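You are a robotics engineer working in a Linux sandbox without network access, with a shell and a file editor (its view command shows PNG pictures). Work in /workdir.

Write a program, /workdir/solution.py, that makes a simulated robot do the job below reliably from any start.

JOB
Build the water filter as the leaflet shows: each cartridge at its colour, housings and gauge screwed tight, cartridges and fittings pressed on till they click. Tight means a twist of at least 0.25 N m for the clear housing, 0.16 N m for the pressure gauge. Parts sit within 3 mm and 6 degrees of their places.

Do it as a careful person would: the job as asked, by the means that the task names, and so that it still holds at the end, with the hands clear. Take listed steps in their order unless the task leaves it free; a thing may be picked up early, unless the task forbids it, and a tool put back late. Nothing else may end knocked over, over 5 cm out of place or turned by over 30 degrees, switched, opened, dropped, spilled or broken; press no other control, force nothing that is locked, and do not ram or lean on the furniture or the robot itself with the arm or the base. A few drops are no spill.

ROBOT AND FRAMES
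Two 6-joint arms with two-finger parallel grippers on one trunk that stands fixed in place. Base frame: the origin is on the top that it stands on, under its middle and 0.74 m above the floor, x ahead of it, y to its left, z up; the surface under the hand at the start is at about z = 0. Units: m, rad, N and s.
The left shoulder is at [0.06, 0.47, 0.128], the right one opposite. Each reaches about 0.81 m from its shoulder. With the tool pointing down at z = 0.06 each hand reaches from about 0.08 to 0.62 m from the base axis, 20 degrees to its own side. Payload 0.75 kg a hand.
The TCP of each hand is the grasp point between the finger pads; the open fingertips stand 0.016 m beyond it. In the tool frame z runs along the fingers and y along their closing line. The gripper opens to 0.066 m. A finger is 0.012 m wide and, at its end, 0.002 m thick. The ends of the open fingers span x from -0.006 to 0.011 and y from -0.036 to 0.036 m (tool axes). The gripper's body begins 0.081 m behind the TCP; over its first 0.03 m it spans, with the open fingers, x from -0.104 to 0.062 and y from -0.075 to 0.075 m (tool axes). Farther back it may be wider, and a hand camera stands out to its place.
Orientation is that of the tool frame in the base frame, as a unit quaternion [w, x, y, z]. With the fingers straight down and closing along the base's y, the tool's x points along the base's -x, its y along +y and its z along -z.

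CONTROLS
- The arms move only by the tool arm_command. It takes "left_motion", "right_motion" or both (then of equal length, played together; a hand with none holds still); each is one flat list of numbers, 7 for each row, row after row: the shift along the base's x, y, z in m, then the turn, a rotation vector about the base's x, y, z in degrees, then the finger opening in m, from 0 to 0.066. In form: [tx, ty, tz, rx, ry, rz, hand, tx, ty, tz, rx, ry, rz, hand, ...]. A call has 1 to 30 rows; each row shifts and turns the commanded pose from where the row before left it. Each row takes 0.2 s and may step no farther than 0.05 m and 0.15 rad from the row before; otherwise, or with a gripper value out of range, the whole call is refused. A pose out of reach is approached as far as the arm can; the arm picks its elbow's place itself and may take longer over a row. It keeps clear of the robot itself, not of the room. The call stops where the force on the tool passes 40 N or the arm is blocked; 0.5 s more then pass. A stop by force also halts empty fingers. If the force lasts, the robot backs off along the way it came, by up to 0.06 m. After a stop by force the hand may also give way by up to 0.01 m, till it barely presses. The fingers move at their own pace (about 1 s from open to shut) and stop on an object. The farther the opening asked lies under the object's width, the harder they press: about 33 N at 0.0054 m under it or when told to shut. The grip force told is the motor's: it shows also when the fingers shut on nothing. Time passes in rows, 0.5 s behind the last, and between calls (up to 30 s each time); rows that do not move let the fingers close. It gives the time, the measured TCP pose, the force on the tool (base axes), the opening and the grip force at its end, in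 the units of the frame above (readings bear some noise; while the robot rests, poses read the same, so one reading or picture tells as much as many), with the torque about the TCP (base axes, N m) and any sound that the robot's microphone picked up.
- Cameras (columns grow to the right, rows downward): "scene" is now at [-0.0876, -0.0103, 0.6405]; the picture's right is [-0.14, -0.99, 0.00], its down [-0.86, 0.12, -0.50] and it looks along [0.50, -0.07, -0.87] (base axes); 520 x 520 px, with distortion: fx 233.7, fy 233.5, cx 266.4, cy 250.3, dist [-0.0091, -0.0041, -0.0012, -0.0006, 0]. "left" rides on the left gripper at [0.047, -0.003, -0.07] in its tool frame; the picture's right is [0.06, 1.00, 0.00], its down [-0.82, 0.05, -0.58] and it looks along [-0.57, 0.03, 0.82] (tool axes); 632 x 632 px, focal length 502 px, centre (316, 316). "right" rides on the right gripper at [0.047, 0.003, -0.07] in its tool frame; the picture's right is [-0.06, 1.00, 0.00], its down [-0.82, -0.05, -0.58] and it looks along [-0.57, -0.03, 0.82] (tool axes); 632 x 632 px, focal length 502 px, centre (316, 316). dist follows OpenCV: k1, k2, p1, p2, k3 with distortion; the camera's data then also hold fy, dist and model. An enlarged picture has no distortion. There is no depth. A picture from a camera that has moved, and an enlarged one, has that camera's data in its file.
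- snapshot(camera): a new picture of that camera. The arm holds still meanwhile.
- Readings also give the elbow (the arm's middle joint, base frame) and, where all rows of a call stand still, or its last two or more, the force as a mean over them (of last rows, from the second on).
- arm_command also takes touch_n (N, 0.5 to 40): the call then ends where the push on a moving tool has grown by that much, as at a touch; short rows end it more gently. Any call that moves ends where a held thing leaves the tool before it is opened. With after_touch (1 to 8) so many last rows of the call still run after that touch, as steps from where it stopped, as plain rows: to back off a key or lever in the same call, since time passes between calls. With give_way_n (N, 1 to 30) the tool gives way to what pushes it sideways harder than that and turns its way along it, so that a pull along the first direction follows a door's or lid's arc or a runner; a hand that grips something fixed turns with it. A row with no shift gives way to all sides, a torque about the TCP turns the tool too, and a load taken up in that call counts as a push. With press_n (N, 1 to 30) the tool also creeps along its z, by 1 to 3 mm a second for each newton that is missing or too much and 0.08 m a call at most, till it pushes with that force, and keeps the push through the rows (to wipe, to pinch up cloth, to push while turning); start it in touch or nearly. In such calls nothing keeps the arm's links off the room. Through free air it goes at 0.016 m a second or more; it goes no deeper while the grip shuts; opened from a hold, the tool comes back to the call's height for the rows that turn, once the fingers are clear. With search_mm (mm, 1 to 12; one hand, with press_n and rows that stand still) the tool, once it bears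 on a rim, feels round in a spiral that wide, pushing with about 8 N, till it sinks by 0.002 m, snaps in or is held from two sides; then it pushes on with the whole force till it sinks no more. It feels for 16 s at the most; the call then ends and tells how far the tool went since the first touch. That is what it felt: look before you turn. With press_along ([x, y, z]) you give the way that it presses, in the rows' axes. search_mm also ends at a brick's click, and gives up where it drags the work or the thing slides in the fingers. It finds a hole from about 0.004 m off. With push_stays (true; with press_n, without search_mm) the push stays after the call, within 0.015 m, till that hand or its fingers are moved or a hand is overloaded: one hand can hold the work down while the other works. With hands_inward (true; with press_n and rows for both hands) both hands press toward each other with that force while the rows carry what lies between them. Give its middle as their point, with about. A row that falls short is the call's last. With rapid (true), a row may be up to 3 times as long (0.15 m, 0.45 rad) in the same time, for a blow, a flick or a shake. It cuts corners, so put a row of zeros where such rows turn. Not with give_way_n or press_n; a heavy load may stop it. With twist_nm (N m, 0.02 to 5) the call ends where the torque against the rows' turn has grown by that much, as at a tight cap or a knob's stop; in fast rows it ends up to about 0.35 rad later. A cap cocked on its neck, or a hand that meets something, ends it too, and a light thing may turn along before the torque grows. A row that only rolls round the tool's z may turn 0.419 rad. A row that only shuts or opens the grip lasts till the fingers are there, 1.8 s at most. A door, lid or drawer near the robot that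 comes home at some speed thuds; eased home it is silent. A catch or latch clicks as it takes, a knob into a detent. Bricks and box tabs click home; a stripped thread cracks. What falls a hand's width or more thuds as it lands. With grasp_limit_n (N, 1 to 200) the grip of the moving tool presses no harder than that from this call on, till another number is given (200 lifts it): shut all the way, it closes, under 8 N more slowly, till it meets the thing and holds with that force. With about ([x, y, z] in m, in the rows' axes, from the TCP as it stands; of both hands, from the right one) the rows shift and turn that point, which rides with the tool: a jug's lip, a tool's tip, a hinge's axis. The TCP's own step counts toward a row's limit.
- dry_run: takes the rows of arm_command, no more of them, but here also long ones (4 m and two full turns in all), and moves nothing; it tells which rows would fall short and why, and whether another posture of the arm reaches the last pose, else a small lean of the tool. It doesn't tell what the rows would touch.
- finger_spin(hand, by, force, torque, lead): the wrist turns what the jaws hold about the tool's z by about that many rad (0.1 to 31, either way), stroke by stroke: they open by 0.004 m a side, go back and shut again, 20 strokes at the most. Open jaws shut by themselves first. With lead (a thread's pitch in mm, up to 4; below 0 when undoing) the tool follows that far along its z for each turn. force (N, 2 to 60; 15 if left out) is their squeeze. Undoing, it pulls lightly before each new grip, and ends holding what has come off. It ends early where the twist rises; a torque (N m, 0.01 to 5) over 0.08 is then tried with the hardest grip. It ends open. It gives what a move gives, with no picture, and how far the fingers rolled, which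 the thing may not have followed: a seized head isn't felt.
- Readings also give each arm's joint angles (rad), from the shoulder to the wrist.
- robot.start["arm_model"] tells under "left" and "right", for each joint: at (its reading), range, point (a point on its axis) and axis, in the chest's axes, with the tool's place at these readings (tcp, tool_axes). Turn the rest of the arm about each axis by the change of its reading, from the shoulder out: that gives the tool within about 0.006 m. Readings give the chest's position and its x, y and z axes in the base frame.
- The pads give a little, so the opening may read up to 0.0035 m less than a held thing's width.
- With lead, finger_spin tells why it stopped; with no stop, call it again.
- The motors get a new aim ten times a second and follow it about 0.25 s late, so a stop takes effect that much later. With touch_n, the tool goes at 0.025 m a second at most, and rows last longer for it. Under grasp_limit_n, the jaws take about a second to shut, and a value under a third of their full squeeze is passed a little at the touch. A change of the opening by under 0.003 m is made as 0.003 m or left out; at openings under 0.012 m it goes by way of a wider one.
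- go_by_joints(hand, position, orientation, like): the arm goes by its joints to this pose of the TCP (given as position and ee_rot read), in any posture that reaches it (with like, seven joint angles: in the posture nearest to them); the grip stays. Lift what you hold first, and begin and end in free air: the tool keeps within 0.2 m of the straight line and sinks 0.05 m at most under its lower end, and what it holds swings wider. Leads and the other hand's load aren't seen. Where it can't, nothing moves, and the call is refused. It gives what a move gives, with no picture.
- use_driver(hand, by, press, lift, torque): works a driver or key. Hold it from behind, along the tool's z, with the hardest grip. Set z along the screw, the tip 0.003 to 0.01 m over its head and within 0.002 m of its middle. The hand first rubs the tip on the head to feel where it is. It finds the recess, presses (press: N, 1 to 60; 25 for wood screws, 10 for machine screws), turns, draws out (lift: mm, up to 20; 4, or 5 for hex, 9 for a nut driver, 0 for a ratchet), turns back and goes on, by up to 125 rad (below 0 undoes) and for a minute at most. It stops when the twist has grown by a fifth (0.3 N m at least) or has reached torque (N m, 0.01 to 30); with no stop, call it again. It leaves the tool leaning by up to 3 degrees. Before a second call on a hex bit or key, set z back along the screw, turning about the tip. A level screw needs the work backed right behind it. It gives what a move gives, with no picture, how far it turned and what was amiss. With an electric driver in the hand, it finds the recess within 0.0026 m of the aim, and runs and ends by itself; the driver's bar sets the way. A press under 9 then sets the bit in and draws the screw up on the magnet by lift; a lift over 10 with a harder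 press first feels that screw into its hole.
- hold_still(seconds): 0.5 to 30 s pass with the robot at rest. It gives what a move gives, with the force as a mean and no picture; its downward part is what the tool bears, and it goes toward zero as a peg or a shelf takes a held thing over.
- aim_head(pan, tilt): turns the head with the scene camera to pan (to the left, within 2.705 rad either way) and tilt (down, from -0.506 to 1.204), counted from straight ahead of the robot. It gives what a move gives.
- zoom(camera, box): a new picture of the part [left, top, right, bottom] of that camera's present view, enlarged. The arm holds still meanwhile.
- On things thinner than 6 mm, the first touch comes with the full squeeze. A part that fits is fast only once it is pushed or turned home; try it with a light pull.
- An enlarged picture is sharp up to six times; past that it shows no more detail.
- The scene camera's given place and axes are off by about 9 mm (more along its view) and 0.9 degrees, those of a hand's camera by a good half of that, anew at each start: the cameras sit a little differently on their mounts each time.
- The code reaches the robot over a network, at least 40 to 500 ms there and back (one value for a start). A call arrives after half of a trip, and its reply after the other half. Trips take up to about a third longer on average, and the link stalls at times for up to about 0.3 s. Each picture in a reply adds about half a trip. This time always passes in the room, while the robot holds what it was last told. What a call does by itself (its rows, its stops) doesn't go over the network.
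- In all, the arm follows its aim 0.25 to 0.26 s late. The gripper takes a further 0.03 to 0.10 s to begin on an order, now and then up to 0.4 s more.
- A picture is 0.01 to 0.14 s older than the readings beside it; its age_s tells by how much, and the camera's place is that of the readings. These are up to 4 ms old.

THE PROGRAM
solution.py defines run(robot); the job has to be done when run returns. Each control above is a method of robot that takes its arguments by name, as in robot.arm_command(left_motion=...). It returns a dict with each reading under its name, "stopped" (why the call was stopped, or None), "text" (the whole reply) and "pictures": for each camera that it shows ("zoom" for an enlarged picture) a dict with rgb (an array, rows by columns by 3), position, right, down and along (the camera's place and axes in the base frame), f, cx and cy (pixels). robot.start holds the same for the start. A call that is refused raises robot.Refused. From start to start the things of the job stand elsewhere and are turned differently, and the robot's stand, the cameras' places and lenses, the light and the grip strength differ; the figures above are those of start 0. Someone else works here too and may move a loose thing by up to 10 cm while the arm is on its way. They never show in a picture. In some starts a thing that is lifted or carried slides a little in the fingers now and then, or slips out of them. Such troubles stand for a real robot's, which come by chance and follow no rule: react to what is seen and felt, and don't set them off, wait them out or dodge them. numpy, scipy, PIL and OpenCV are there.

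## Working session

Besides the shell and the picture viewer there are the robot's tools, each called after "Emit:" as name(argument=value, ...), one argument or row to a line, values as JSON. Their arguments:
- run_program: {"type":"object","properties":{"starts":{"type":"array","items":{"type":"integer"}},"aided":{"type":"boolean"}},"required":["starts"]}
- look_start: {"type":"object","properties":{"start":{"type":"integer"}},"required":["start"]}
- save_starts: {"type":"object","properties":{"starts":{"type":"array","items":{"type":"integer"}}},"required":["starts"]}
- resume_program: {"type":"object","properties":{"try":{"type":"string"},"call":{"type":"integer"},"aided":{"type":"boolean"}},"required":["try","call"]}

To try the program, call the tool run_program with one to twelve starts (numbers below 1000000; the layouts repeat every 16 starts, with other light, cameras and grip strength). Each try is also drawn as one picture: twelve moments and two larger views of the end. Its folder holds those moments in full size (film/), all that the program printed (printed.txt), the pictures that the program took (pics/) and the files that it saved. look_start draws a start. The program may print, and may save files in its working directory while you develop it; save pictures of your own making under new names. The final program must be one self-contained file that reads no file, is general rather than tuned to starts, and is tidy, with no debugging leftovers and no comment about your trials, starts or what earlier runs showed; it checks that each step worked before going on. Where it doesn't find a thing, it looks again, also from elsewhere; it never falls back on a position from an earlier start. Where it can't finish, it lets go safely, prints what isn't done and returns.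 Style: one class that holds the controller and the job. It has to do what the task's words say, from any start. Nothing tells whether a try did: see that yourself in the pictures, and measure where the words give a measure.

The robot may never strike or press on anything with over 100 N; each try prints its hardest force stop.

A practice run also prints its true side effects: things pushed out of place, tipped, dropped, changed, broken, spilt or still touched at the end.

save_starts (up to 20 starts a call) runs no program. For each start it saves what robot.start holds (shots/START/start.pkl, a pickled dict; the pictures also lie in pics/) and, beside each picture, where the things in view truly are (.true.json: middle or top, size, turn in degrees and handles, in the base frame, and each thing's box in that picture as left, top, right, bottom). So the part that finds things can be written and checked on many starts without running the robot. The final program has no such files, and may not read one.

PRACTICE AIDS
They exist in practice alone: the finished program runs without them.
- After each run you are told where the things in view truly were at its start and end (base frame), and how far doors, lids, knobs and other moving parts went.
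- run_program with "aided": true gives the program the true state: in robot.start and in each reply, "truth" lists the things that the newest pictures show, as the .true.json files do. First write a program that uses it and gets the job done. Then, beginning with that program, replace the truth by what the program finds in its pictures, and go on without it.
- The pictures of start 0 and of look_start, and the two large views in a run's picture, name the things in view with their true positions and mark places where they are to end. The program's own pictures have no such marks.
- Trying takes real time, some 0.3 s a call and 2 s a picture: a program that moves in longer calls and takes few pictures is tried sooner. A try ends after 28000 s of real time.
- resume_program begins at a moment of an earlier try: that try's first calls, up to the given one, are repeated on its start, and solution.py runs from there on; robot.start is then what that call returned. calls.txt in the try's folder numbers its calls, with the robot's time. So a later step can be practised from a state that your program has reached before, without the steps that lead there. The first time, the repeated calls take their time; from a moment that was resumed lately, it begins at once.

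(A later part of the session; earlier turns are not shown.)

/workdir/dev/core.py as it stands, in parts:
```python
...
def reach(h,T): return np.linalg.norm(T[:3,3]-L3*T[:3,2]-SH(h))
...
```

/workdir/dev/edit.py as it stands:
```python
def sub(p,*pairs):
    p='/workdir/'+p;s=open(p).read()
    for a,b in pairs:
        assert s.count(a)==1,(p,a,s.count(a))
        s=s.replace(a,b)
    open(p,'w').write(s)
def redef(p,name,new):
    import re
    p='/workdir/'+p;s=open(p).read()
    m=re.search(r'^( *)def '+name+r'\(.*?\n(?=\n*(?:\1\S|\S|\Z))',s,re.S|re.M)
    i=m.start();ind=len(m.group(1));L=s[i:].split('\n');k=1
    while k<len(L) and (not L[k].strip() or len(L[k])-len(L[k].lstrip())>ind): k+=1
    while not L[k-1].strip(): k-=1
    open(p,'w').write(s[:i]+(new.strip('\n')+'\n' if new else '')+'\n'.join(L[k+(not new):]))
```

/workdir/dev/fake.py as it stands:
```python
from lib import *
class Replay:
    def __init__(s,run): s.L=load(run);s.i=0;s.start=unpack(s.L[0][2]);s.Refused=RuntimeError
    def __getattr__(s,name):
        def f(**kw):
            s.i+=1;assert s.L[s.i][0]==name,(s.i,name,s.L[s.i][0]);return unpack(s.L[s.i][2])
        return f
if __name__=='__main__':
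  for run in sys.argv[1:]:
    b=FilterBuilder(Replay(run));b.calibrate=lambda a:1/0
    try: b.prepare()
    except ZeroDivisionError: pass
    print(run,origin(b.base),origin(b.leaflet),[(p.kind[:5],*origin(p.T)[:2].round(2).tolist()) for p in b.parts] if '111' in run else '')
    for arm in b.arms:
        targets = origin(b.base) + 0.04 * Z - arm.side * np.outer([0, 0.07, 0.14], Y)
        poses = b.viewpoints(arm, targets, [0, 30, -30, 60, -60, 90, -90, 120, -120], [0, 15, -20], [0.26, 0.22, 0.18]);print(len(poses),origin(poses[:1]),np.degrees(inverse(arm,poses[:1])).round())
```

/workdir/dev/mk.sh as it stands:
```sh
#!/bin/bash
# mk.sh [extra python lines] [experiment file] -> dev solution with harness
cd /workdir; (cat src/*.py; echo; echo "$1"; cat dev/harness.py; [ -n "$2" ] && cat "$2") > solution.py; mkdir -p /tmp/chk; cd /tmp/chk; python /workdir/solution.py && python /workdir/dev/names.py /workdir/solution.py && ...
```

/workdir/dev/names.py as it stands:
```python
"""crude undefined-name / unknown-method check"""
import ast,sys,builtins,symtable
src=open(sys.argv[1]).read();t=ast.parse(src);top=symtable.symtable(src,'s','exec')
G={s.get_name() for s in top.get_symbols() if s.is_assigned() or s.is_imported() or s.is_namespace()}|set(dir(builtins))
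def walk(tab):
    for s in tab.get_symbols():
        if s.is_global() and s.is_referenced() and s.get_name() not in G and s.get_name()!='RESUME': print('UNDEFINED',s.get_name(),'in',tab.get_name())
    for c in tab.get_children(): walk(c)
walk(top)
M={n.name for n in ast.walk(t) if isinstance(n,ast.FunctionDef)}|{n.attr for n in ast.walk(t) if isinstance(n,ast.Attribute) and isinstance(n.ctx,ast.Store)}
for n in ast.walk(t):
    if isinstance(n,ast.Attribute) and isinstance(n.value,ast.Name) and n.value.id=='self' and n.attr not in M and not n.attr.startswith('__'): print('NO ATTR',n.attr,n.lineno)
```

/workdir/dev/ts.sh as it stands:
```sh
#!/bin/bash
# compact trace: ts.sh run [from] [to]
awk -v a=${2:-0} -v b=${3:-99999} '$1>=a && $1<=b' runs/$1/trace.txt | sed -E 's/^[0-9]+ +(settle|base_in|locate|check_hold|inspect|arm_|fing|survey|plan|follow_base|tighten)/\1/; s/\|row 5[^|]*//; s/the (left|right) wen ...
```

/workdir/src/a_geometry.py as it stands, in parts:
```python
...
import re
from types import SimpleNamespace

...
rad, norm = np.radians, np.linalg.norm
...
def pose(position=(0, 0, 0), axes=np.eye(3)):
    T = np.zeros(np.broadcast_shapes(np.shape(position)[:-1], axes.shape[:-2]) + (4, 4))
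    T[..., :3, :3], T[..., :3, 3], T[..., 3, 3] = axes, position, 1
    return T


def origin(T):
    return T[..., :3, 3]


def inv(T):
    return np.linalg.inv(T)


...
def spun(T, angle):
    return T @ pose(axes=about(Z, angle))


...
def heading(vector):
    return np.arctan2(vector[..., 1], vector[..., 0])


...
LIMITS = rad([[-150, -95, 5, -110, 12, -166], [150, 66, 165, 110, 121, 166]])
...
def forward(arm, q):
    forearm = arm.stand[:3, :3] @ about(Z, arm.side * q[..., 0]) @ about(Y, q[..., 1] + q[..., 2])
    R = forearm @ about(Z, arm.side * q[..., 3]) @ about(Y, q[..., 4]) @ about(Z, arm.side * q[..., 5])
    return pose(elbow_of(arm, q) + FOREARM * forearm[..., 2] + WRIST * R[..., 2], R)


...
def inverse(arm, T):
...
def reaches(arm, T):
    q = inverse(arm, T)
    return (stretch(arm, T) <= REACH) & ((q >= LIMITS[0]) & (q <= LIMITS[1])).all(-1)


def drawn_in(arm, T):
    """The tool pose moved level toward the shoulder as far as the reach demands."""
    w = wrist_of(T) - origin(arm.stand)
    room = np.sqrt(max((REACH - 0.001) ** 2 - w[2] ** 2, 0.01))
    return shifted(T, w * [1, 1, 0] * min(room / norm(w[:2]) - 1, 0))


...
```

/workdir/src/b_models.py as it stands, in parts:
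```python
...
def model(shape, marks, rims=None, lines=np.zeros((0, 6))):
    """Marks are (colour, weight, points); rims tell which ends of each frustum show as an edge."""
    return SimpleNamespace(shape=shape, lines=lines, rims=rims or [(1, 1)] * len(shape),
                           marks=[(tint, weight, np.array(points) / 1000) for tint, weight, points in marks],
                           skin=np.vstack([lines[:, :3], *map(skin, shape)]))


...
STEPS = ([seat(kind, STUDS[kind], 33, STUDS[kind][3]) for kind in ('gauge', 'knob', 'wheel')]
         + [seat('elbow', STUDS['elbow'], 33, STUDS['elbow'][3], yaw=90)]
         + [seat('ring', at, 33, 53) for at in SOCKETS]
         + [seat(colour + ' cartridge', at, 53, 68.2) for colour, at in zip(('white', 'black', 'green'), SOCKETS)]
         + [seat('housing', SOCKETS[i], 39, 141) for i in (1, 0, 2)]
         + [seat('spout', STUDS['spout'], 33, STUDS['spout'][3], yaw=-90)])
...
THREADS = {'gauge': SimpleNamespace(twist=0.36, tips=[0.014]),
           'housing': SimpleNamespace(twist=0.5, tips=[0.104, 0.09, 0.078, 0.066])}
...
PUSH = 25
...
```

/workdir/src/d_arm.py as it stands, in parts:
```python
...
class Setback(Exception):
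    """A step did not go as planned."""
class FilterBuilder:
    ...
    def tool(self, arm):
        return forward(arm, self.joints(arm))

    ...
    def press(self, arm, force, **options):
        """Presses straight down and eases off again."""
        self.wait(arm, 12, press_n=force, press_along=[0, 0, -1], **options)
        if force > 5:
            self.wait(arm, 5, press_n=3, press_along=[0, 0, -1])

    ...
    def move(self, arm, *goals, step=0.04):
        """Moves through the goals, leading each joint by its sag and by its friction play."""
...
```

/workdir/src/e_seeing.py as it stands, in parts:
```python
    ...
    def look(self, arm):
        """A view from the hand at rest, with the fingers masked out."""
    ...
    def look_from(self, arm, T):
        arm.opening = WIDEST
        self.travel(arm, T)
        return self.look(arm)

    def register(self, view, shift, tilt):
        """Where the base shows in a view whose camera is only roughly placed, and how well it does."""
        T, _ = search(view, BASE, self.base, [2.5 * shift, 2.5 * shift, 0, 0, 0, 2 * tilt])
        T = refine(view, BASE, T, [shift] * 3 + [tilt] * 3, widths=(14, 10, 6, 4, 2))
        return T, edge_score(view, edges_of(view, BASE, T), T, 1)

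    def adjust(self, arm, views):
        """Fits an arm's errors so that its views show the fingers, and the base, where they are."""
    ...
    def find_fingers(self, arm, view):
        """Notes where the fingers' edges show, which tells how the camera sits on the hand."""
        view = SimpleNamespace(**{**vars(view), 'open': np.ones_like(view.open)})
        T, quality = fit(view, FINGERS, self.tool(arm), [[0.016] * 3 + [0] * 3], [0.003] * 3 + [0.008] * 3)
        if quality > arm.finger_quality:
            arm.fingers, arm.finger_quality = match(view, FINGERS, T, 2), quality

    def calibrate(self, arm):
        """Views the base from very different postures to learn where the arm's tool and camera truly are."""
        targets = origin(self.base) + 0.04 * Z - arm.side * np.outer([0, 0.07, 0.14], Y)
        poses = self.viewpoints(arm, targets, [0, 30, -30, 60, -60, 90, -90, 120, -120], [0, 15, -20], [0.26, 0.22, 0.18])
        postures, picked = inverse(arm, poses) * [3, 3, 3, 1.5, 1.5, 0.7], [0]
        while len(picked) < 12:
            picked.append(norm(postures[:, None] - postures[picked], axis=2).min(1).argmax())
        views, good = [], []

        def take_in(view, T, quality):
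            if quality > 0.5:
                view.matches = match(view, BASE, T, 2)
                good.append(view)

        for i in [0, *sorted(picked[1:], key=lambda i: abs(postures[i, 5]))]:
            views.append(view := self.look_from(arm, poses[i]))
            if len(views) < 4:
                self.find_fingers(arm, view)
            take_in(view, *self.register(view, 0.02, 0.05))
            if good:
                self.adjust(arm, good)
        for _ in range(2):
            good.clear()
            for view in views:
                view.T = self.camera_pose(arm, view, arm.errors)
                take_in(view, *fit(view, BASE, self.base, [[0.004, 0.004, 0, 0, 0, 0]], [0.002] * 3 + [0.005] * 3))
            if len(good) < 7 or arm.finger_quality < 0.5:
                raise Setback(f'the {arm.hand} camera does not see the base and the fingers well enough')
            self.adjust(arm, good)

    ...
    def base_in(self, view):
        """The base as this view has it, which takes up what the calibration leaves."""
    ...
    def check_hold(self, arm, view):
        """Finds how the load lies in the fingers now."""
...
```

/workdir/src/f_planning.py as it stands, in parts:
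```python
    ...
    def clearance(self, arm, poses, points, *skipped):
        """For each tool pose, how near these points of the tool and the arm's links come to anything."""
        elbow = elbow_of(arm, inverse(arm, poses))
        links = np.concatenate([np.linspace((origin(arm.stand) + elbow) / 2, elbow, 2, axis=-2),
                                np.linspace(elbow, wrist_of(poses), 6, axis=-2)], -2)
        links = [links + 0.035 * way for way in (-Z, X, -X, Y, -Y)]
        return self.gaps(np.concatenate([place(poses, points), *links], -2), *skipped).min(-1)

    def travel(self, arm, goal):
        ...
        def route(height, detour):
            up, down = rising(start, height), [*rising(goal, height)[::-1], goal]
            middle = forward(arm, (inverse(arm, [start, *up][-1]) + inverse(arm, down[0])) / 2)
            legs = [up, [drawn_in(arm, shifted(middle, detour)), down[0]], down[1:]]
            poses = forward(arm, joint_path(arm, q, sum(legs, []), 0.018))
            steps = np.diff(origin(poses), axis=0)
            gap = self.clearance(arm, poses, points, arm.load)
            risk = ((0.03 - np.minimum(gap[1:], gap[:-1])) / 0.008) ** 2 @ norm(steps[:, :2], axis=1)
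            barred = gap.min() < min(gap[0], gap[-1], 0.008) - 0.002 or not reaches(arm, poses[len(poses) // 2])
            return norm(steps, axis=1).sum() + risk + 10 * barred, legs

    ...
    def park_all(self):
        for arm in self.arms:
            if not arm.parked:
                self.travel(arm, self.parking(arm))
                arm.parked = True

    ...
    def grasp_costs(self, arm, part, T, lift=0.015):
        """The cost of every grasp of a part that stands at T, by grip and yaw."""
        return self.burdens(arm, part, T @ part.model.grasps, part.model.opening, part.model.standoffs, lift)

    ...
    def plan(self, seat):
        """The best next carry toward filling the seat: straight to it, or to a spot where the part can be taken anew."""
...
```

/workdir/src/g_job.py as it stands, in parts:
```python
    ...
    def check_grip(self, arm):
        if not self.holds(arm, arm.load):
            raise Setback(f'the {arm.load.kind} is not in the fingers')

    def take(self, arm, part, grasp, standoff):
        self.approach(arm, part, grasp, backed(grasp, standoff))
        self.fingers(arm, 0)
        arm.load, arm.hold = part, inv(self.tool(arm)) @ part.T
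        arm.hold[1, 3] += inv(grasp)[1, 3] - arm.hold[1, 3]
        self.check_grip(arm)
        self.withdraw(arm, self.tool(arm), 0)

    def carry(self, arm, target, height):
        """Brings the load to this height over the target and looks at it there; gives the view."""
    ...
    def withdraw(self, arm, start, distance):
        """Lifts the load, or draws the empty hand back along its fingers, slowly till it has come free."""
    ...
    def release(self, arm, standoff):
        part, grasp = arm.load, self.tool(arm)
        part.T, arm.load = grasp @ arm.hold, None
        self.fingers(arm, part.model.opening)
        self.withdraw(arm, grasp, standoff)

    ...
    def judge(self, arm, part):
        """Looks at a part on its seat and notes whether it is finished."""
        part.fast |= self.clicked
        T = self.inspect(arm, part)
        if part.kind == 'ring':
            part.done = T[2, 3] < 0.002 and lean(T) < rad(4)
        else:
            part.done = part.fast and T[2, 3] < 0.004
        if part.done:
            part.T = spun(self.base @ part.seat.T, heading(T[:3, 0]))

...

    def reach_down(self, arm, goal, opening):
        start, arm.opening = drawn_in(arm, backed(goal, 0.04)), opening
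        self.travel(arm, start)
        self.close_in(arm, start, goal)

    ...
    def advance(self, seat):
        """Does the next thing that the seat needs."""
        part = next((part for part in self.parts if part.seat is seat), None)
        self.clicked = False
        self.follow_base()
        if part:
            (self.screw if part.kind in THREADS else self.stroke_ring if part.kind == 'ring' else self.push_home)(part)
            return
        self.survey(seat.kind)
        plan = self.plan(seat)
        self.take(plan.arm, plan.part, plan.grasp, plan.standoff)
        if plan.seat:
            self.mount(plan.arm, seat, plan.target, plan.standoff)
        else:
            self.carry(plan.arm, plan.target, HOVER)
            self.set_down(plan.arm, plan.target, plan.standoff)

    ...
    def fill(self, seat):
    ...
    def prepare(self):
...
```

```bash
cd /workdir/dev; python - <<'EOF'
from edit import *
sub('src/f_planning.py',
 ("np.linspace((origin(arm.stand) + elbow) / 2, elbow, 2, axis=-2)","np.linspace(0.3 * origin(arm.stand) + 0.7 * elbow, elbow, 2, axis=-2)"),
 ("""            barred = gap.min() < min(gap[0], gap[-1], 0.008) - 0.002 or not reaches(arm, poses[len(poses) // 2])
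            return norm(steps, axis=1).sum() + risk + 10 * barred, legs""",
  """            barred = gap.min() < min(gap[0], gap[-1], 0.008) - 0.002 or not reaches(arm, poses[len(poses) // 2])
            return norm(steps, axis=1).sum() + risk + 10 * barred + 8 * (1 - reaches(arm, poses).mean()), legs"""))
sub('src/e_seeing.py',
 ("""            views.append(view := self.look_from(arm, poses[i]))
            if len(views) < 4:
                self.find_fingers(arm, view)
            take_in(view, *self.register(view, 0.02, 0.05))
            if good:
                self.adjust(arm, good)
""","""            with suppress(Setback):
                views.append(view := self.look_from(arm, poses[i]))
                if len(views) < 4:
                    self.find_fingers(arm, view)
                take_in(view, *self.register(view, 0.02, 0.05))
                if good:
                    self.adjust(arm, good)
"""))
sub('src/a_geometry.py',("from types import","from contextlib import suppress\nfrom types import"))
EOF
python fake.py 035_start111 035_start96 035_start100 | cut -c1-150; cat t14.py | head -50; cd ..; dev/mk.sh
```

```text
035_start111 [ 0.3779 -0.0057  0.    ] [0.5469 0.1093 0.    ] [('housi', 0.57, -0.21), ('housi', 0.42, -0.29), ('housi', 0.26, -0.26), ('green', 0.49,
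91 [[0.292  0.1228 0.26  ]] [[ 56.  12.  68.   0. 100.  -0.]]
99 [[ 0.2905 -0.1332  0.26  ]] [[56. 10. 71.  0. 99. -0.]]
035_start96 [ 0.3546 -0.0452  0.    ] [0.5176 0.0638 0.    ] 
80 [[0.2779 0.089  0.26  ]] [[ 60.  17.  61.   0. 102.  -0.]]
135 [[ 0.2665 -0.1723  0.26  ]] [[55.  1. 83. -0. 96.  0.]]
035_start100 [ 0.3688 -0.0479  0.    ] [0.5438 0.0611 0.    ] 
71 [[0.2896 0.0849 0.26  ]] [[ 59.  19.  57.  -0. 103.  -0.]]
123 [[ 0.2775 -0.1727  0.26  ]] [[54.  2. 82. -0. 96. -0.]]
# planner on the 16 layouts, kinematic only
from t10 import *
BL.update({9:(.365,-.05),11:(.365,-.05),12:(.365,-.05),15:(.365,0)})
TR[13].append(dict(name='blue knob',centre=[.53,-.42],yaw=0));TR[15].append(dict(name='swan neck spout',centre=[.3,-.42],yaw=0))
class K(FilterBuilder):
    def joints(s,arm): return arm.q
    def width(s,arm): return arm.opening if not arm.load else arm.load.model.width
    def move(s,arm,*goals,step=.04):
        P=joint_path(arm,arm.q,goals,.01);T=forward(arm,P);arm.q=P[-1]
        pts=hand_points(s.width(arm))
        if arm.load: pts=np.vstack([pts,place(arm.hold,arm.load.model.skin)])
        g=s.clearance(arm,T,pts,arm.load,s.cur).min()
        if g<.004 and not s.quiet: s.notes.append(f'gap{g*1000:.0f}')
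        if stretch(arm,T).max()>.603 or (P<LIMITS[0]-.05).any() or (P>LIMITS[1]+.05).any(): s.notes.append(f'LIM{np.degrees(P.max(0)).round()}')
def sim(s):
    b=K(SimpleNamespace(start=unpack(load('017_start24')[0][2])));b.base=pose([*BL[s],0]);b.leaflet=shifted(b.base,[.168,.11,0]);b.quiet=0
    for t in TR[s]:
        if t['name'] in NAME: k,T=truepose(t);b.parts.append(SimpleNamespace(kind=k,model=PARTS[k],T=T,seat=None,done=False))
    out=[]
    for seat in STEPS:
        for leg in range(3):
            b.notes=[];b.cur=None
            for a in b.arms: a.q=inverse(a,b.parking(a))
            try:
                p=b.plan(seat);a=p.arm;part=p.part;a.opening=part.model.opening
                b.travel(a,drawn_in(a,part.T@backed(p.grasp,p.standoff)));b.cur=part;b.move(a,part.T@p.grasp);a.load=part;a.hold=inv(p.grasp);a.opening=0
                b.move(a,drawn_in(a,shifted(b.tool(a),.015*Z)));b.travel(a,drawn_in(a,shifted(p.target,((seat.entry if p.seat else 0)+HOVER)*Z)@p.grasp))
                a.load=None;part.T=p.target;a.q=inverse(a,backed(p.target@p.grasp,p.standoff));a.opening=part.model.opening;b.cur=None;b.travel(a,b.parking(a))
                tl=np.degrees(np.pi-lean(p.grasp));txt=f"{seat.kind[:3]}{a.hand[0].upper()}{tl:.0f}"+(f"c{p.cost:.0f}" if p.cost>2.5 else '')+('' if p.seat else f">{p.target[0,3]:.2f},{p.target[1,3]:.2f}")
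                if p.seat:
                    part.seat=seat
                    if seat.kind in THREADS:
                        part.T=shifted(part.T,THREADS[seat.kind].travel*Z);ar,g,st=b.plan_turning(part);part.T=p.target
                        if seat.kind=='housing': txt+=f"/{ar.hand[0]}{np.degrees(np.pi-lean(g)):.0f}z{g[2,3]*1000:.0f}"
                out.append(txt+''.join('!'+n for n in b.notes))
                if p.seat: break
            except Setback as e: out.append(f'[{e}]');[setattr(a,'load',None) for a in b.arms];break
    return ' '.join(out).replace('0.','.')
if __name__=='__main__':
    for s in map(int,sys.argv[1:]): t=time.time();print(s,sim(s),round(time.time()-t),flush=True)
1551 /workdir/solution.py
```

```bash
cd /workdir/dev; sed -i "s/THREADS\[seat.kind\].travel/.006/; s/if __name__=='__main__':/if __name__=='__main__':/; s/def move(s,arm,\*goals,step=.04):/def move(s,arm,*goals,step=.04):/" t14.py; (python t14.py 0 1 2 3 4 5 6 7 > /tmp/a.txt & python t14.py 8 9 10 11 12 13 14 15 > /tmp/b.txt; wait); cat /tmp/a.txt /tmp/b.txt | sed -E 's/(gau|kno|whe|rin|elb|whi|bla|gre)[LR][0-9]+ //g' | cut -c1-230
```

```text
0 rinR8c4 rinR0c3 rinR16c4 greL0c3>.18,-.00 houR16/r0z120 houR0c5>.18,.04 houL16/l0z120!LIM[ 74.  37.  64.  -. 129.  -1.]!LIM[ 74.  37.  31.  -. 129.  -1.] houR0/r0z120 spoR0 53
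1 rinL0c3!gap2 rinR0c3 rinR16c4 greL0c3>.18,-.00 houR16/l0z120 houR0c3>.18,-.00 houL0/l0z120 houR0/r0z120 spoR0 50
2 rinL8c4 rinR0c3 rinR0c3 greL0c3>.18,-.00 houR16/l0z120 houR0c3>.18,-.00 houL0/l0z120 houR0/r0z120 spoR0 46
3 rinL0c3!gap-2 rinR8c3 rinR16c4 greL0c3>.18,-.00 houR16/l0z120 houR0c3>.18,-.00 houL0/l0z120 houR0/r0z120 spoR0 44
4 rinR8c4 rinR8c4 rinR24c5 greL0c3>.18,-.00 houR16/r0z120 houR0c5>.18,.04 houL16/l0z120!LIM[ 74.  37.  64.  -. 129.  -1.]!LIM[ 74.  37.  31.  -. 129.  -1.] houR0/r0z120 spoR0 44
5 rinR0c3 rinR0c3 rinR8c4 greL0c3>.18,-.00 houR8/r0z120 houR24/l0z120 houR0/r0z120 spoR0 34
6 rinL0c3 rinR0c3 rinR0c3 houR8/l0z120 houL24c3/l0z120 houR0/r0z120 spoR8c5 24
7 rinL8c3 rinR0c3 rinR8c4 greL0c3>.18,-.00 houR24/l2z82 houR0c3>.18,-.00 houL8/l0z120 houR8/r0z120 spoR0 42
8 rinL8c3 rinR0c3 rinR8c4 greL0c3>.18,-.00 houR24/l2z82 houR0c3>.18,-.00 houL8/l0z120 houR8/r0z120 spoR0 53
9 rinR8c4 rinR8c3 rinR16c5 greL0c3>.18,-.00 houR16/r0z120 houR0c5>.18,.04 houL16/l0z120!LIM[ 74.  37.  64.  -. 129.  -1.]!LIM[ 74.  37.  31.  -. 129.  -1.] houR0/r0z120 spoR24c8>.22,.04 spoR0 61
10 elbL8c3 rinL0c3 rinR0c3 rinR0c3 greL0c3>.18,-.00 houR16/l0z120 houR0c3>.18,-.00 houL0/l0z120 houR8/r0z120 spoR0 44
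11 rinR8c4 rinR8c4 rinR24c6!gap-1!gap4 greL0c3>.22,.04 houR16/r0z120 houR0c5>.18,.04 houL16/l0z120!LIM[ 74.  37.  64.  -. 129.  -1.]!LIM[ 74.  37.  31.  -. 129.  -1.] houR0/r0z120 spoR0 39
12 rinR8c4 rinR8c3 rinR16c5 greL0c3>.18,-.00 houR16/r0z120 houR0c5>.18,.04 houL16/l0z120!LIM[ 74.  37.  64.  -. 129.  -1.]!LIM[ 74.  37.  31.  -. 129.  -1.] houR0/r0z120 spoR0 47
13 rinR8c4 rinR8c3 rinR16c5 greL8c3>.18,-.00 houR16/r0z120 houR0c5>.18,.04 houL16/l0z120!LIM[ 74.  37.  64.  -. 129.  -1.]!LIM[ 74.  37.  31.  -. 129.  -1.] houR0/r0z120 spoR0 45
14 rinL0c3 rinR0c3 rinR0c3 greL0c3>.18,-.00 houR16/l0z120 houR0c3>.18,-.00 houL0/l0z120 houR0/r0z120 spoR0 46
15 rinL0c3 rinR8c3 rinR16c4 greL0c3>.18,-.00 houR24/l2z82 houR0c3>.18,-.00 houL8/l0z120 houR8/r0z120 spoR0 24
```

```bash
cd /workdir/dev; python - <<'EOF'
from edit import *
sub('src/a_geometry.py',
 ('''    """The tool pose moved level toward the shoulder as far as the reach demands."""
''','''    """The tool pose leaned as far as the wrist's range demands, and moved level toward the shoulder into reach."""
    T = pose(origin(T), forward(arm, np.minimum(inverse(arm, T), [4, 4, 4, 4, LIMITS[1, 4] - 0.01, 4]))[:3, :3])
'''))
EOF
(python t14.py 0 > /tmp/a.txt & python t14.py 11 > /tmp/b.txt; wait); cat /tmp/a.txt /tmp/b.txt | sed -E 's/(gau|kno|whe|rin|elb|whi|bla|gre)[LR][0-9]+ //g' | cut -c1-230; cd ..; dev/mk.sh "STEPS[1:] = [STEPS[3], STEPS[-1]]"; sed -i 's/^def build.*//' /dev/null; grep -n "def missing" -A3 src/e_seeing.py
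```

```text
0 rinR8c4 rinR0c3 rinR16c4 greL0c3>.18,-.00 houR16/r0z120 houR0c5>.18,.04 houL16/l0z120 houR0/r0z120 spoR0 44
11 rinR8c4 rinR8c4 rinR24c6!gap-1!gap4 greL0c3>.22,.04 houR16/r0z120 houR0c5>.18,.04 houL16/l0z120 houR0/r0z120 spoR0 44
1552 /workdir/solution.py
173:    def missing(self):
174-        return [kind for kind in PARTS
175-                if sum(p.kind == kind for p in self.parts) < sum(step.kind == kind for step in STEPS)]
176-sed: couldn't edit /dev/null: not a regular file
```

```bash
cd /workdir/dev; python - <<'EOF'
from edit import *
sub('src/g_job.py',
 ('''        self.check_grip(arm)
        self.withdraw(arm, self.tool(arm), 0)

''','''        self.check_grip(arm)

'''),
 ('''        self.take(plan.arm, plan.part, plan.grasp, plan.standoff)
''','''        self.take(plan.arm, plan.part, plan.grasp, plan.standoff)
        self.withdraw(plan.arm, self.tool(plan.arm), 0)
'''),
 ('''            (self.screw if part.kind in THREADS else self.stroke_ring if part.kind == 'ring' else self.push_home)(part)
''','''            finish = {'gauge': self.screw, 'housing': self.screw, 'ring': self.stroke_ring, 'elbow': self.align, 'spout': self.align}
            finish.get(part.kind, self.push_home)(part)
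'''),
 ('''            part.done = part.fast and T[2, 3] < 0.004
''','''            part.done = part.fast and T[2, 3] < 0.004 and (part.model.round or abs(heading(T[:3, 0])) < rad(3.5))
'''),
 ('''    def reach_down(''','''    def align(self, part):
        """Takes hold of a fitting on its seat, turns it the right way and presses it home."""
        costs = np.array([part.model.costs + self.grasp_costs(arm, part, part.T, 0) for arm in self.arms])
        if np.isinf(costs.min()):
            raise Setback(f'no hand can take hold of the {part.kind}')
        side, grip, yaw = np.unravel_index(costs.argmin(), costs.shape)
        arm, standoff = self.arms[side], part.model.standoffs[grip]
        self.take(arm, part, part.model.grasps[grip, yaw], standoff)
        for _ in range(3):
            view = self.look(arm)
            self.check_hold(arm, view)
            error = heading((inv(self.base_in(view) @ part.seat.T) @ part.T)[:3, 0])
            if abs(error) < rad(1.5):
                break
            self.move(arm, spun(part.T, -error) @ inv(arm.hold), step=0.006)
        self.press(arm, PUSH)
        self.release(arm, standoff)
        self.judge(arm, part)

    def reach_down('''))
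EOF
cat > x5.py <<'EOF'

def build(self):
    self.prepare()
    THREADS['gauge'].twist = 0.8
    self.fill(STEPS[0])
    for seat in STEPS[3], STEPS[-1]:
        right = seat.T; seat.T = spun(right, rad(12))
        self.advance(seat)
        if not any(p.seat is seat for p in self.parts): self.advance(seat)
        seat.T = right
        for p in self.parts:
            if p.seat is seat: p.done = False
        self.fill(seat)
    self.park_all()
FilterBuilder.build = build
EOF
cd ..; dev/mk.sh "" dev/x5.py
```

```text
1587 /workdir/solution.py
```

Emit:
run_program(
  starts=[96,98],
  aided=true,
)

```text
start 96: the program ran to its end; ended at 1341 s after 693 calls; force stops 0; side effects: wf elbow is still touched; picture: runs/036_start96/film.png
truly, at the start (base frame, m): red seal ring middle [0.487, 0.001, 0.015], turned -79.0 degrees; red seal ring middle [0.501, -0.07, 0.015], turned -79.0 degrees; red seal ring middle [0.514, -0.141, 0.015], turned -79.0 degrees; white cartridge middle [0.298, 0.215, 0.044], turned 166.0 degrees; clear housing middle [0.238, -0.279, 0.064], turned -127.0 degrees; black cartridge middle [0.246, 0.097, 0.044], turned -93.0 degrees; clear housing middle [0.384, -0.32, 0.064], turned -69.0 degrees; green cartridge middle [0.456, 0.182, 0.044], turned 101.0 degrees; clear housing middle [0.516, -0.246, 0.064], turned 97.0 degrees; inlet elbow middle [0.174, 0.29, 0.018], turned 120.0 degrees; blue knob middle [0.492, -0.335, 0.014], turned -11.0 degrees; swan neck spout middle [0.294, -0.445, 0.07], turned 174.0 degrees; yellow month wheel middle [0.174, 0.22, 0.007], turned -121.0 degrees; pressure gauge middle [0.354, 0.334, 0.017], turned -21.0 degrees; filter base middle [0.365, -0.05, 0.035], turned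 -90.0 degrees; ring rest middle [0.501, -0.07, 0.006], turned -79.0 degrees
truly, at the end (base frame, m): red seal ring middle [0.487, 0.001, 0.015], turned -79.0 degrees; red seal ring middle [0.501, -0.07, 0.015], turned -79.0 degrees; red seal ring middle [0.514, -0.141, 0.015], turned -79.0 degrees; white cartridge middle [0.298, 0.215, 0.044], turned 166.0 degrees; clear housing middle [0.238, -0.279, 0.064], turned -127.0 degrees; black cartridge middle [0.246, 0.097, 0.044], turned -93.0 degrees; clear housing middle [0.384, -0.32, 0.064], turned -69.0 degrees; green cartridge middle [0.456, 0.182, 0.044], turned 101.0 degrees; clear housing middle [0.516, -0.246, 0.064], turned 97.0 degrees; inlet elbow middle [0.399, 0.115, 0.071], turned -77.0 degrees; blue knob middle [0.492, -0.335, 0.014], turned -11.0 degrees; swan neck spout middle [0.294, -0.445, 0.07], turned 174.0 degrees; yellow month wheel middle [0.174, 0.22, 0.007], turned -121.0 degrees; pressure gauge middle [0.346, 0.183, 0.02], turned -30.0 degrees; filter base middle [0.365, -0.05, 0.035], turned -90.0 degrees; ring rest middle [0.501, -0.07, 0.006], turned -79.0 degrees
gauge: the left arm stopped: stopped in row 6 (left hand): the held thing left the tool; the commanded pose is now the measured one
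gauge: the gauge is not where it was
gauge: the gauge is not where it was
gauge: no loose gauge is in sight
gauge: no loose gauge is in sight
gauge: the gauge is not where it was
gauge: no loose gauge is in sight
gauge: the gauge is not where it was
gauge: no loose gauge is in sight
gauge: no loose gauge is in sight
 in _advance
    try: _adv(self, seat)
         ~~~~^^^^^^^^^^^^
  File "solution.py", line 1428, in advance
    self.mount(plan.arm, seat, plan.target, plan.standoff)
    ~~~~~~~~~~^^^^^^^^^^^^^^^^^^^^^^^^^^^^^^^^^^^^^^^^^^^^
  File "solution.py", line 1297, in mount
    if self.insert(arm, seat, self.base_in(view) @ on_base, spiral):
                              ~~~~~~~~~~~~^^^^^^
  File "solution.py", line 1551, in g
    return f(self, *a)
  File "solution.py", line 1520, in g
    _S.q = []; r = f(self, *a, **k)
                   ~^^^^^^^^^^^^^^^
  File "solution.py", line 886, in base_in
    raise Setback('the base is not where it was')
<run_path>.Setback: the base is not where it was

cpu 114

start 98: the program ran to its end; ended at 663 s after 324 calls; force stops 0; side effects: none; picture: runs/036_start98/film.png
truly, at the start (base frame, m): red seal ring middle [0.449, -0.014, 0.015], turned -78.0 degrees; red seal ring middle [0.464, -0.084, 0.015], turned -78.0 degrees; red seal ring middle [0.479, -0.155, 0.015], turned -78.0 degrees; white cartridge middle [0.213, 0.296, 0.044], turned 139.0 degrees; clear housing middle [0.116, -0.274, 0.064], turned 18.0 degrees; black cartridge middle [0.095, 0.18, 0.044], turned -46.0 degrees; clear housing middle [0.295, -0.295, 0.064], turned -19.0 degrees; green cartridge middle [0.31, 0.26, 0.044], turned -154.0 degrees; clear housing middle [0.438, -0.252, 0.064], turned 136.0 degrees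; inlet elbow middle [0.394, 0.263, 0.018], turned 179.0 degrees; blue knob middle [0.375, -0.394, 0.014], turned 100.0 degrees; swan neck spout middle [0.085, -0.098, 0.07], turned 148.0 degrees; yellow month wheel middle [0.132, 0.044, 0.007], turned 42.0 degrees; pressure gauge middle [0.422, 0.429, 0.017], turned -165.0 degrees; filter base middle [0.315, 0.0, 0.035], turned -90.0 degrees; leaflet middle [0.579, 0.32, 0.133], turned -90.0 degrees
truly, at the end (base frame, m): red seal ring middle [0.449, -0.014, 0.015], turned -78.0 degrees; red seal ring middle [0.464, -0.084, 0.015], turned -78.0 degrees; red seal ring middle [0.479, -0.155, 0.015], turned -78.0 degrees; white cartridge middle [0.213, 0.296, 0.044], turned 139.0 degrees; clear housing middle [0.116, -0.274, 0.064], turned 18.0 degrees; black cartridge middle [0.095, 0.18, 0.044], turned -46.0 degrees; clear housing middle [0.295, -0.295, 0.064], turned -19.0 degrees; green cartridge middle [0.31, 0.26, 0.044], turned -154.0 degrees; clear housing middle [0.438, -0.252, 0.064], turned 136.0 degrees; inlet elbow middle [0.457, 0.219, 0.018], turned 159.0 degrees; blue knob middle [0.375, -0.394, 0.014], turned 100.0 degrees; swan neck spout middle [0.085, -0.098, 0.07], turned 148.0 degrees; yellow month wheel middle [0.132, 0.044, 0.007], turned 42.0 degrees; pressure gauge middle [0.275, 0.153, 0.05], turned 140.0 degrees; leaflet middle [0.583, 0.321, 0.133], turned -89.0 degrees; foot gasket middle [0.215, -0.56, 0.014], turned -90.0 degrees
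art, plan.grasp, plan.standoff)
    ~~~~~~~~~^^^^^^^^^^^^^^^^^^^^^^^^^^^^^^^^^^^^^^^^^^^^^^^^
  File "solution.py", line 1243, in take
    self.approach(arm, part, grasp, backed(grasp, standoff))
    ~~~~~~~~~~~~~^^^^^^^^^^^^^^^^^^^^^^^^^^^^^^^^^^^^^^^^^^^
  File "solution.py", line 1227, in approach
    self.locate(self.look(arm), part)
    ~~~~~~~~~~~^^^^^^^^^^^^^^^^^^^^^^
  File "solution.py", line 1551, in g
    return f(self, *a)
  File "solution.py", line 1520, in g
    _S.q = []; r = f(self, *a, **k)
                   ~^^^^^^^^^^^^^^^
  File "solution.py", line 1006, in locate
    raise Setback(f'the {part.kind} is not where it was')
<run_path>.Setback: the elbow is not where it was

cpu 60
```

```bash
cd /workdir; for r in runs/036*; do dev/ts.sh $(basename $r); done
```

```text
6 find_base q0.76 44 calibrate left [-0.2 -0.3 0.2 -1.1 1.8 -1.6] [-0.1 2.5 4.0] [-10.8 -1.2 -0.2] q0.89 84 calibrate right [-0.1 -0.2 0. 3.6 1.8 -0.3] [-2.6 2.3 -0.9] [1.6 -3.4 1.1] q0.87 
95 == gauge t212 F[-0.0 0.0 0.0] q0.80 plan left gauge at [0.34 0.34] tilt0 c0.0 loc [-1.0 -0.9 0.4] L0/0 q0.89 s[1.0 0.0 0.0] the held thing left the tool 108 SETBACK the left arm stopped: stopped in the held thing left the tool 
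111 == gauge t235 F[-0.0 0.0 0.0] q0.80 plan left gauge at [0.511 0.093] tilt8 c6.4 140 SETBACK the gauge is not where it was 
140 == gauge t291 F[-0.0 0.0 0.0] q0.80 plan left gauge at [0.51 0.093] tilt8 c5.6 171 SETBACK the gauge is not where it was 
171 == gauge t355 F[-0.0 0.0 0.0] q0.80 survey missing ['gauge'] q-0.28 253 SETBACK no loose gauge is in sight 
253 == gauge t512 F[-0.0 0.0 0.0] q0.80 survey missing ['gauge'] q-0.20 332 SETBACK no loose gauge is in sight 
332 == gauge t658 F[-0.0 0.0 0.0] q0.80 plan left gauge at [0.51 0.093] tilt8 c5.5 360 SETBACK the gauge is not where it was 
360 == gauge t711 F[-0.0 0.0 0.0] q0.80 survey missing ['gauge'] q-0.19 442 SETBACK no loose gauge is in sight 
442 == gauge t869 F[-0.0 -0.0 0.0] q0.80 plan left gauge at [0.511 0.17 ] tilt0 c5.2 517 SETBACK the gauge is not where it was 
517 == gauge t1015 F[-0.0 -0.0 0.0] q0.80 survey missing ['gauge'] q-0.19 598 SETBACK no loose gauge is in sight 
598 == gauge t1170 F[-0.0 -0.0 0.0] q0.80 survey missing ['gauge'] q-0.16 677 SETBACK no loose gauge is in sight 
677 == elbow t1316 F[0.0 -0.0 0.0] q0.80 survey missing ['gauge'] q0.10 plan left elbow at [0.154 0.299] tilt0 c0.4 loc [-1.0 0.3 -0.6] L0/0 dyaw0.3 q0.77 s[0.2 -0.2 0.2] hold [1.9 0.7 0.8] L1/1 dyaw0.6 w0.0239 q0.64 693 SETBACK the base is not where it was 
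6 find_base q0.73 46 calibrate left [-0.4 0.2 0. 2.3 2.6 0.3] [5.6 -1.0 5.5] [1.7 9.5 0.1] q0.87 84 calibrate right [ 0.3 0.3 0.3 -1.7 1.4 -0.3] [-0.0 -0.0 2.2] [6.3 9.5 1.1] q0.83 
95 == gauge t239 F[-0.1 -0.0 0.0] q0.80 survey missing ['spout'] q-0.11 plan left gauge at [0.417 0.442] tilt0 c0.0 loc [-1.2 1.6 1.9] L0/0 q0.90 s[-0.9 -0.3 -0.8] hold [0.1 -0.8 0.6] L1/0 w0.0385 q0.82 B[0.3 0.5 0.7] q0.83 s[0.3 -0.7 -0.1] hold [0.3 -0.4 -0.2] L1/0 w0.0385 q0.85 B[0.7 0.1 0.4] q0.80 inspect rel[-0.0 -0.0 4.9] [-0.1 0.0 -0.1] L0/0 q0.81 
122 == gauge t285 F[-0.2 0.1 0.0] q0.81 loc [-0.1 0.1 0.1] L0/0 q0.83 s[0.2 0.4 -0.3] the torque grew by the amount asked tighten False 0.45 the torque grew by the amount asked tighten False 0.51 the torque grew by the amount asked tighten False 0.57 B[-0.3 1.0 0.3] q0.81 inspect rel[-0.0 -0.0 0.3] [1.6 -1.0 0.3] L0/0 q0.80 
194 == gauge t441 F[-1.3 0.9 0.0] q0.81 loc [0.3 -0.4 0.6] L0/0 q0.78 s[-0.0 -0.1 1.2] the torque grew by the amount asked tighten False 0.58 the torque grew by the amount asked tighten False 0.55 the torque grew by the amount asked tighten False 0.56 the torque grew by the amount asked tighten False 0.61 the torque grew by the amount asked tighten False 0.55 the torque grew by the amount asked tighten False 0.59 B[-0.5 0.9 0.3] q0.80 inspect rel[-0.0 -0.0 0.3] [0.1 -0.3 0.3] L0/0 q0.84 
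290 == gauge t592 F[-1.3 0.9 0.0] q0.81 loc [0.4 -0.4 0.4] L0/0 q0.80 s[-0.2 -0.4 0.8] the torque grew by the amount asked tighten True 0.92 B[-0.8 0.9 0.4] q0.81 inspect rel[-0.0 -0.0 0.3] [0.1 -0.2 0.3] L0/0 q0.78 
312 == elbow t630 F[-1.3 0.9 0.0] q0.82 plan left elbow at [0.381 0.274] tilt0 c0.9 324 SETBACK the elbow is not where it was 
```

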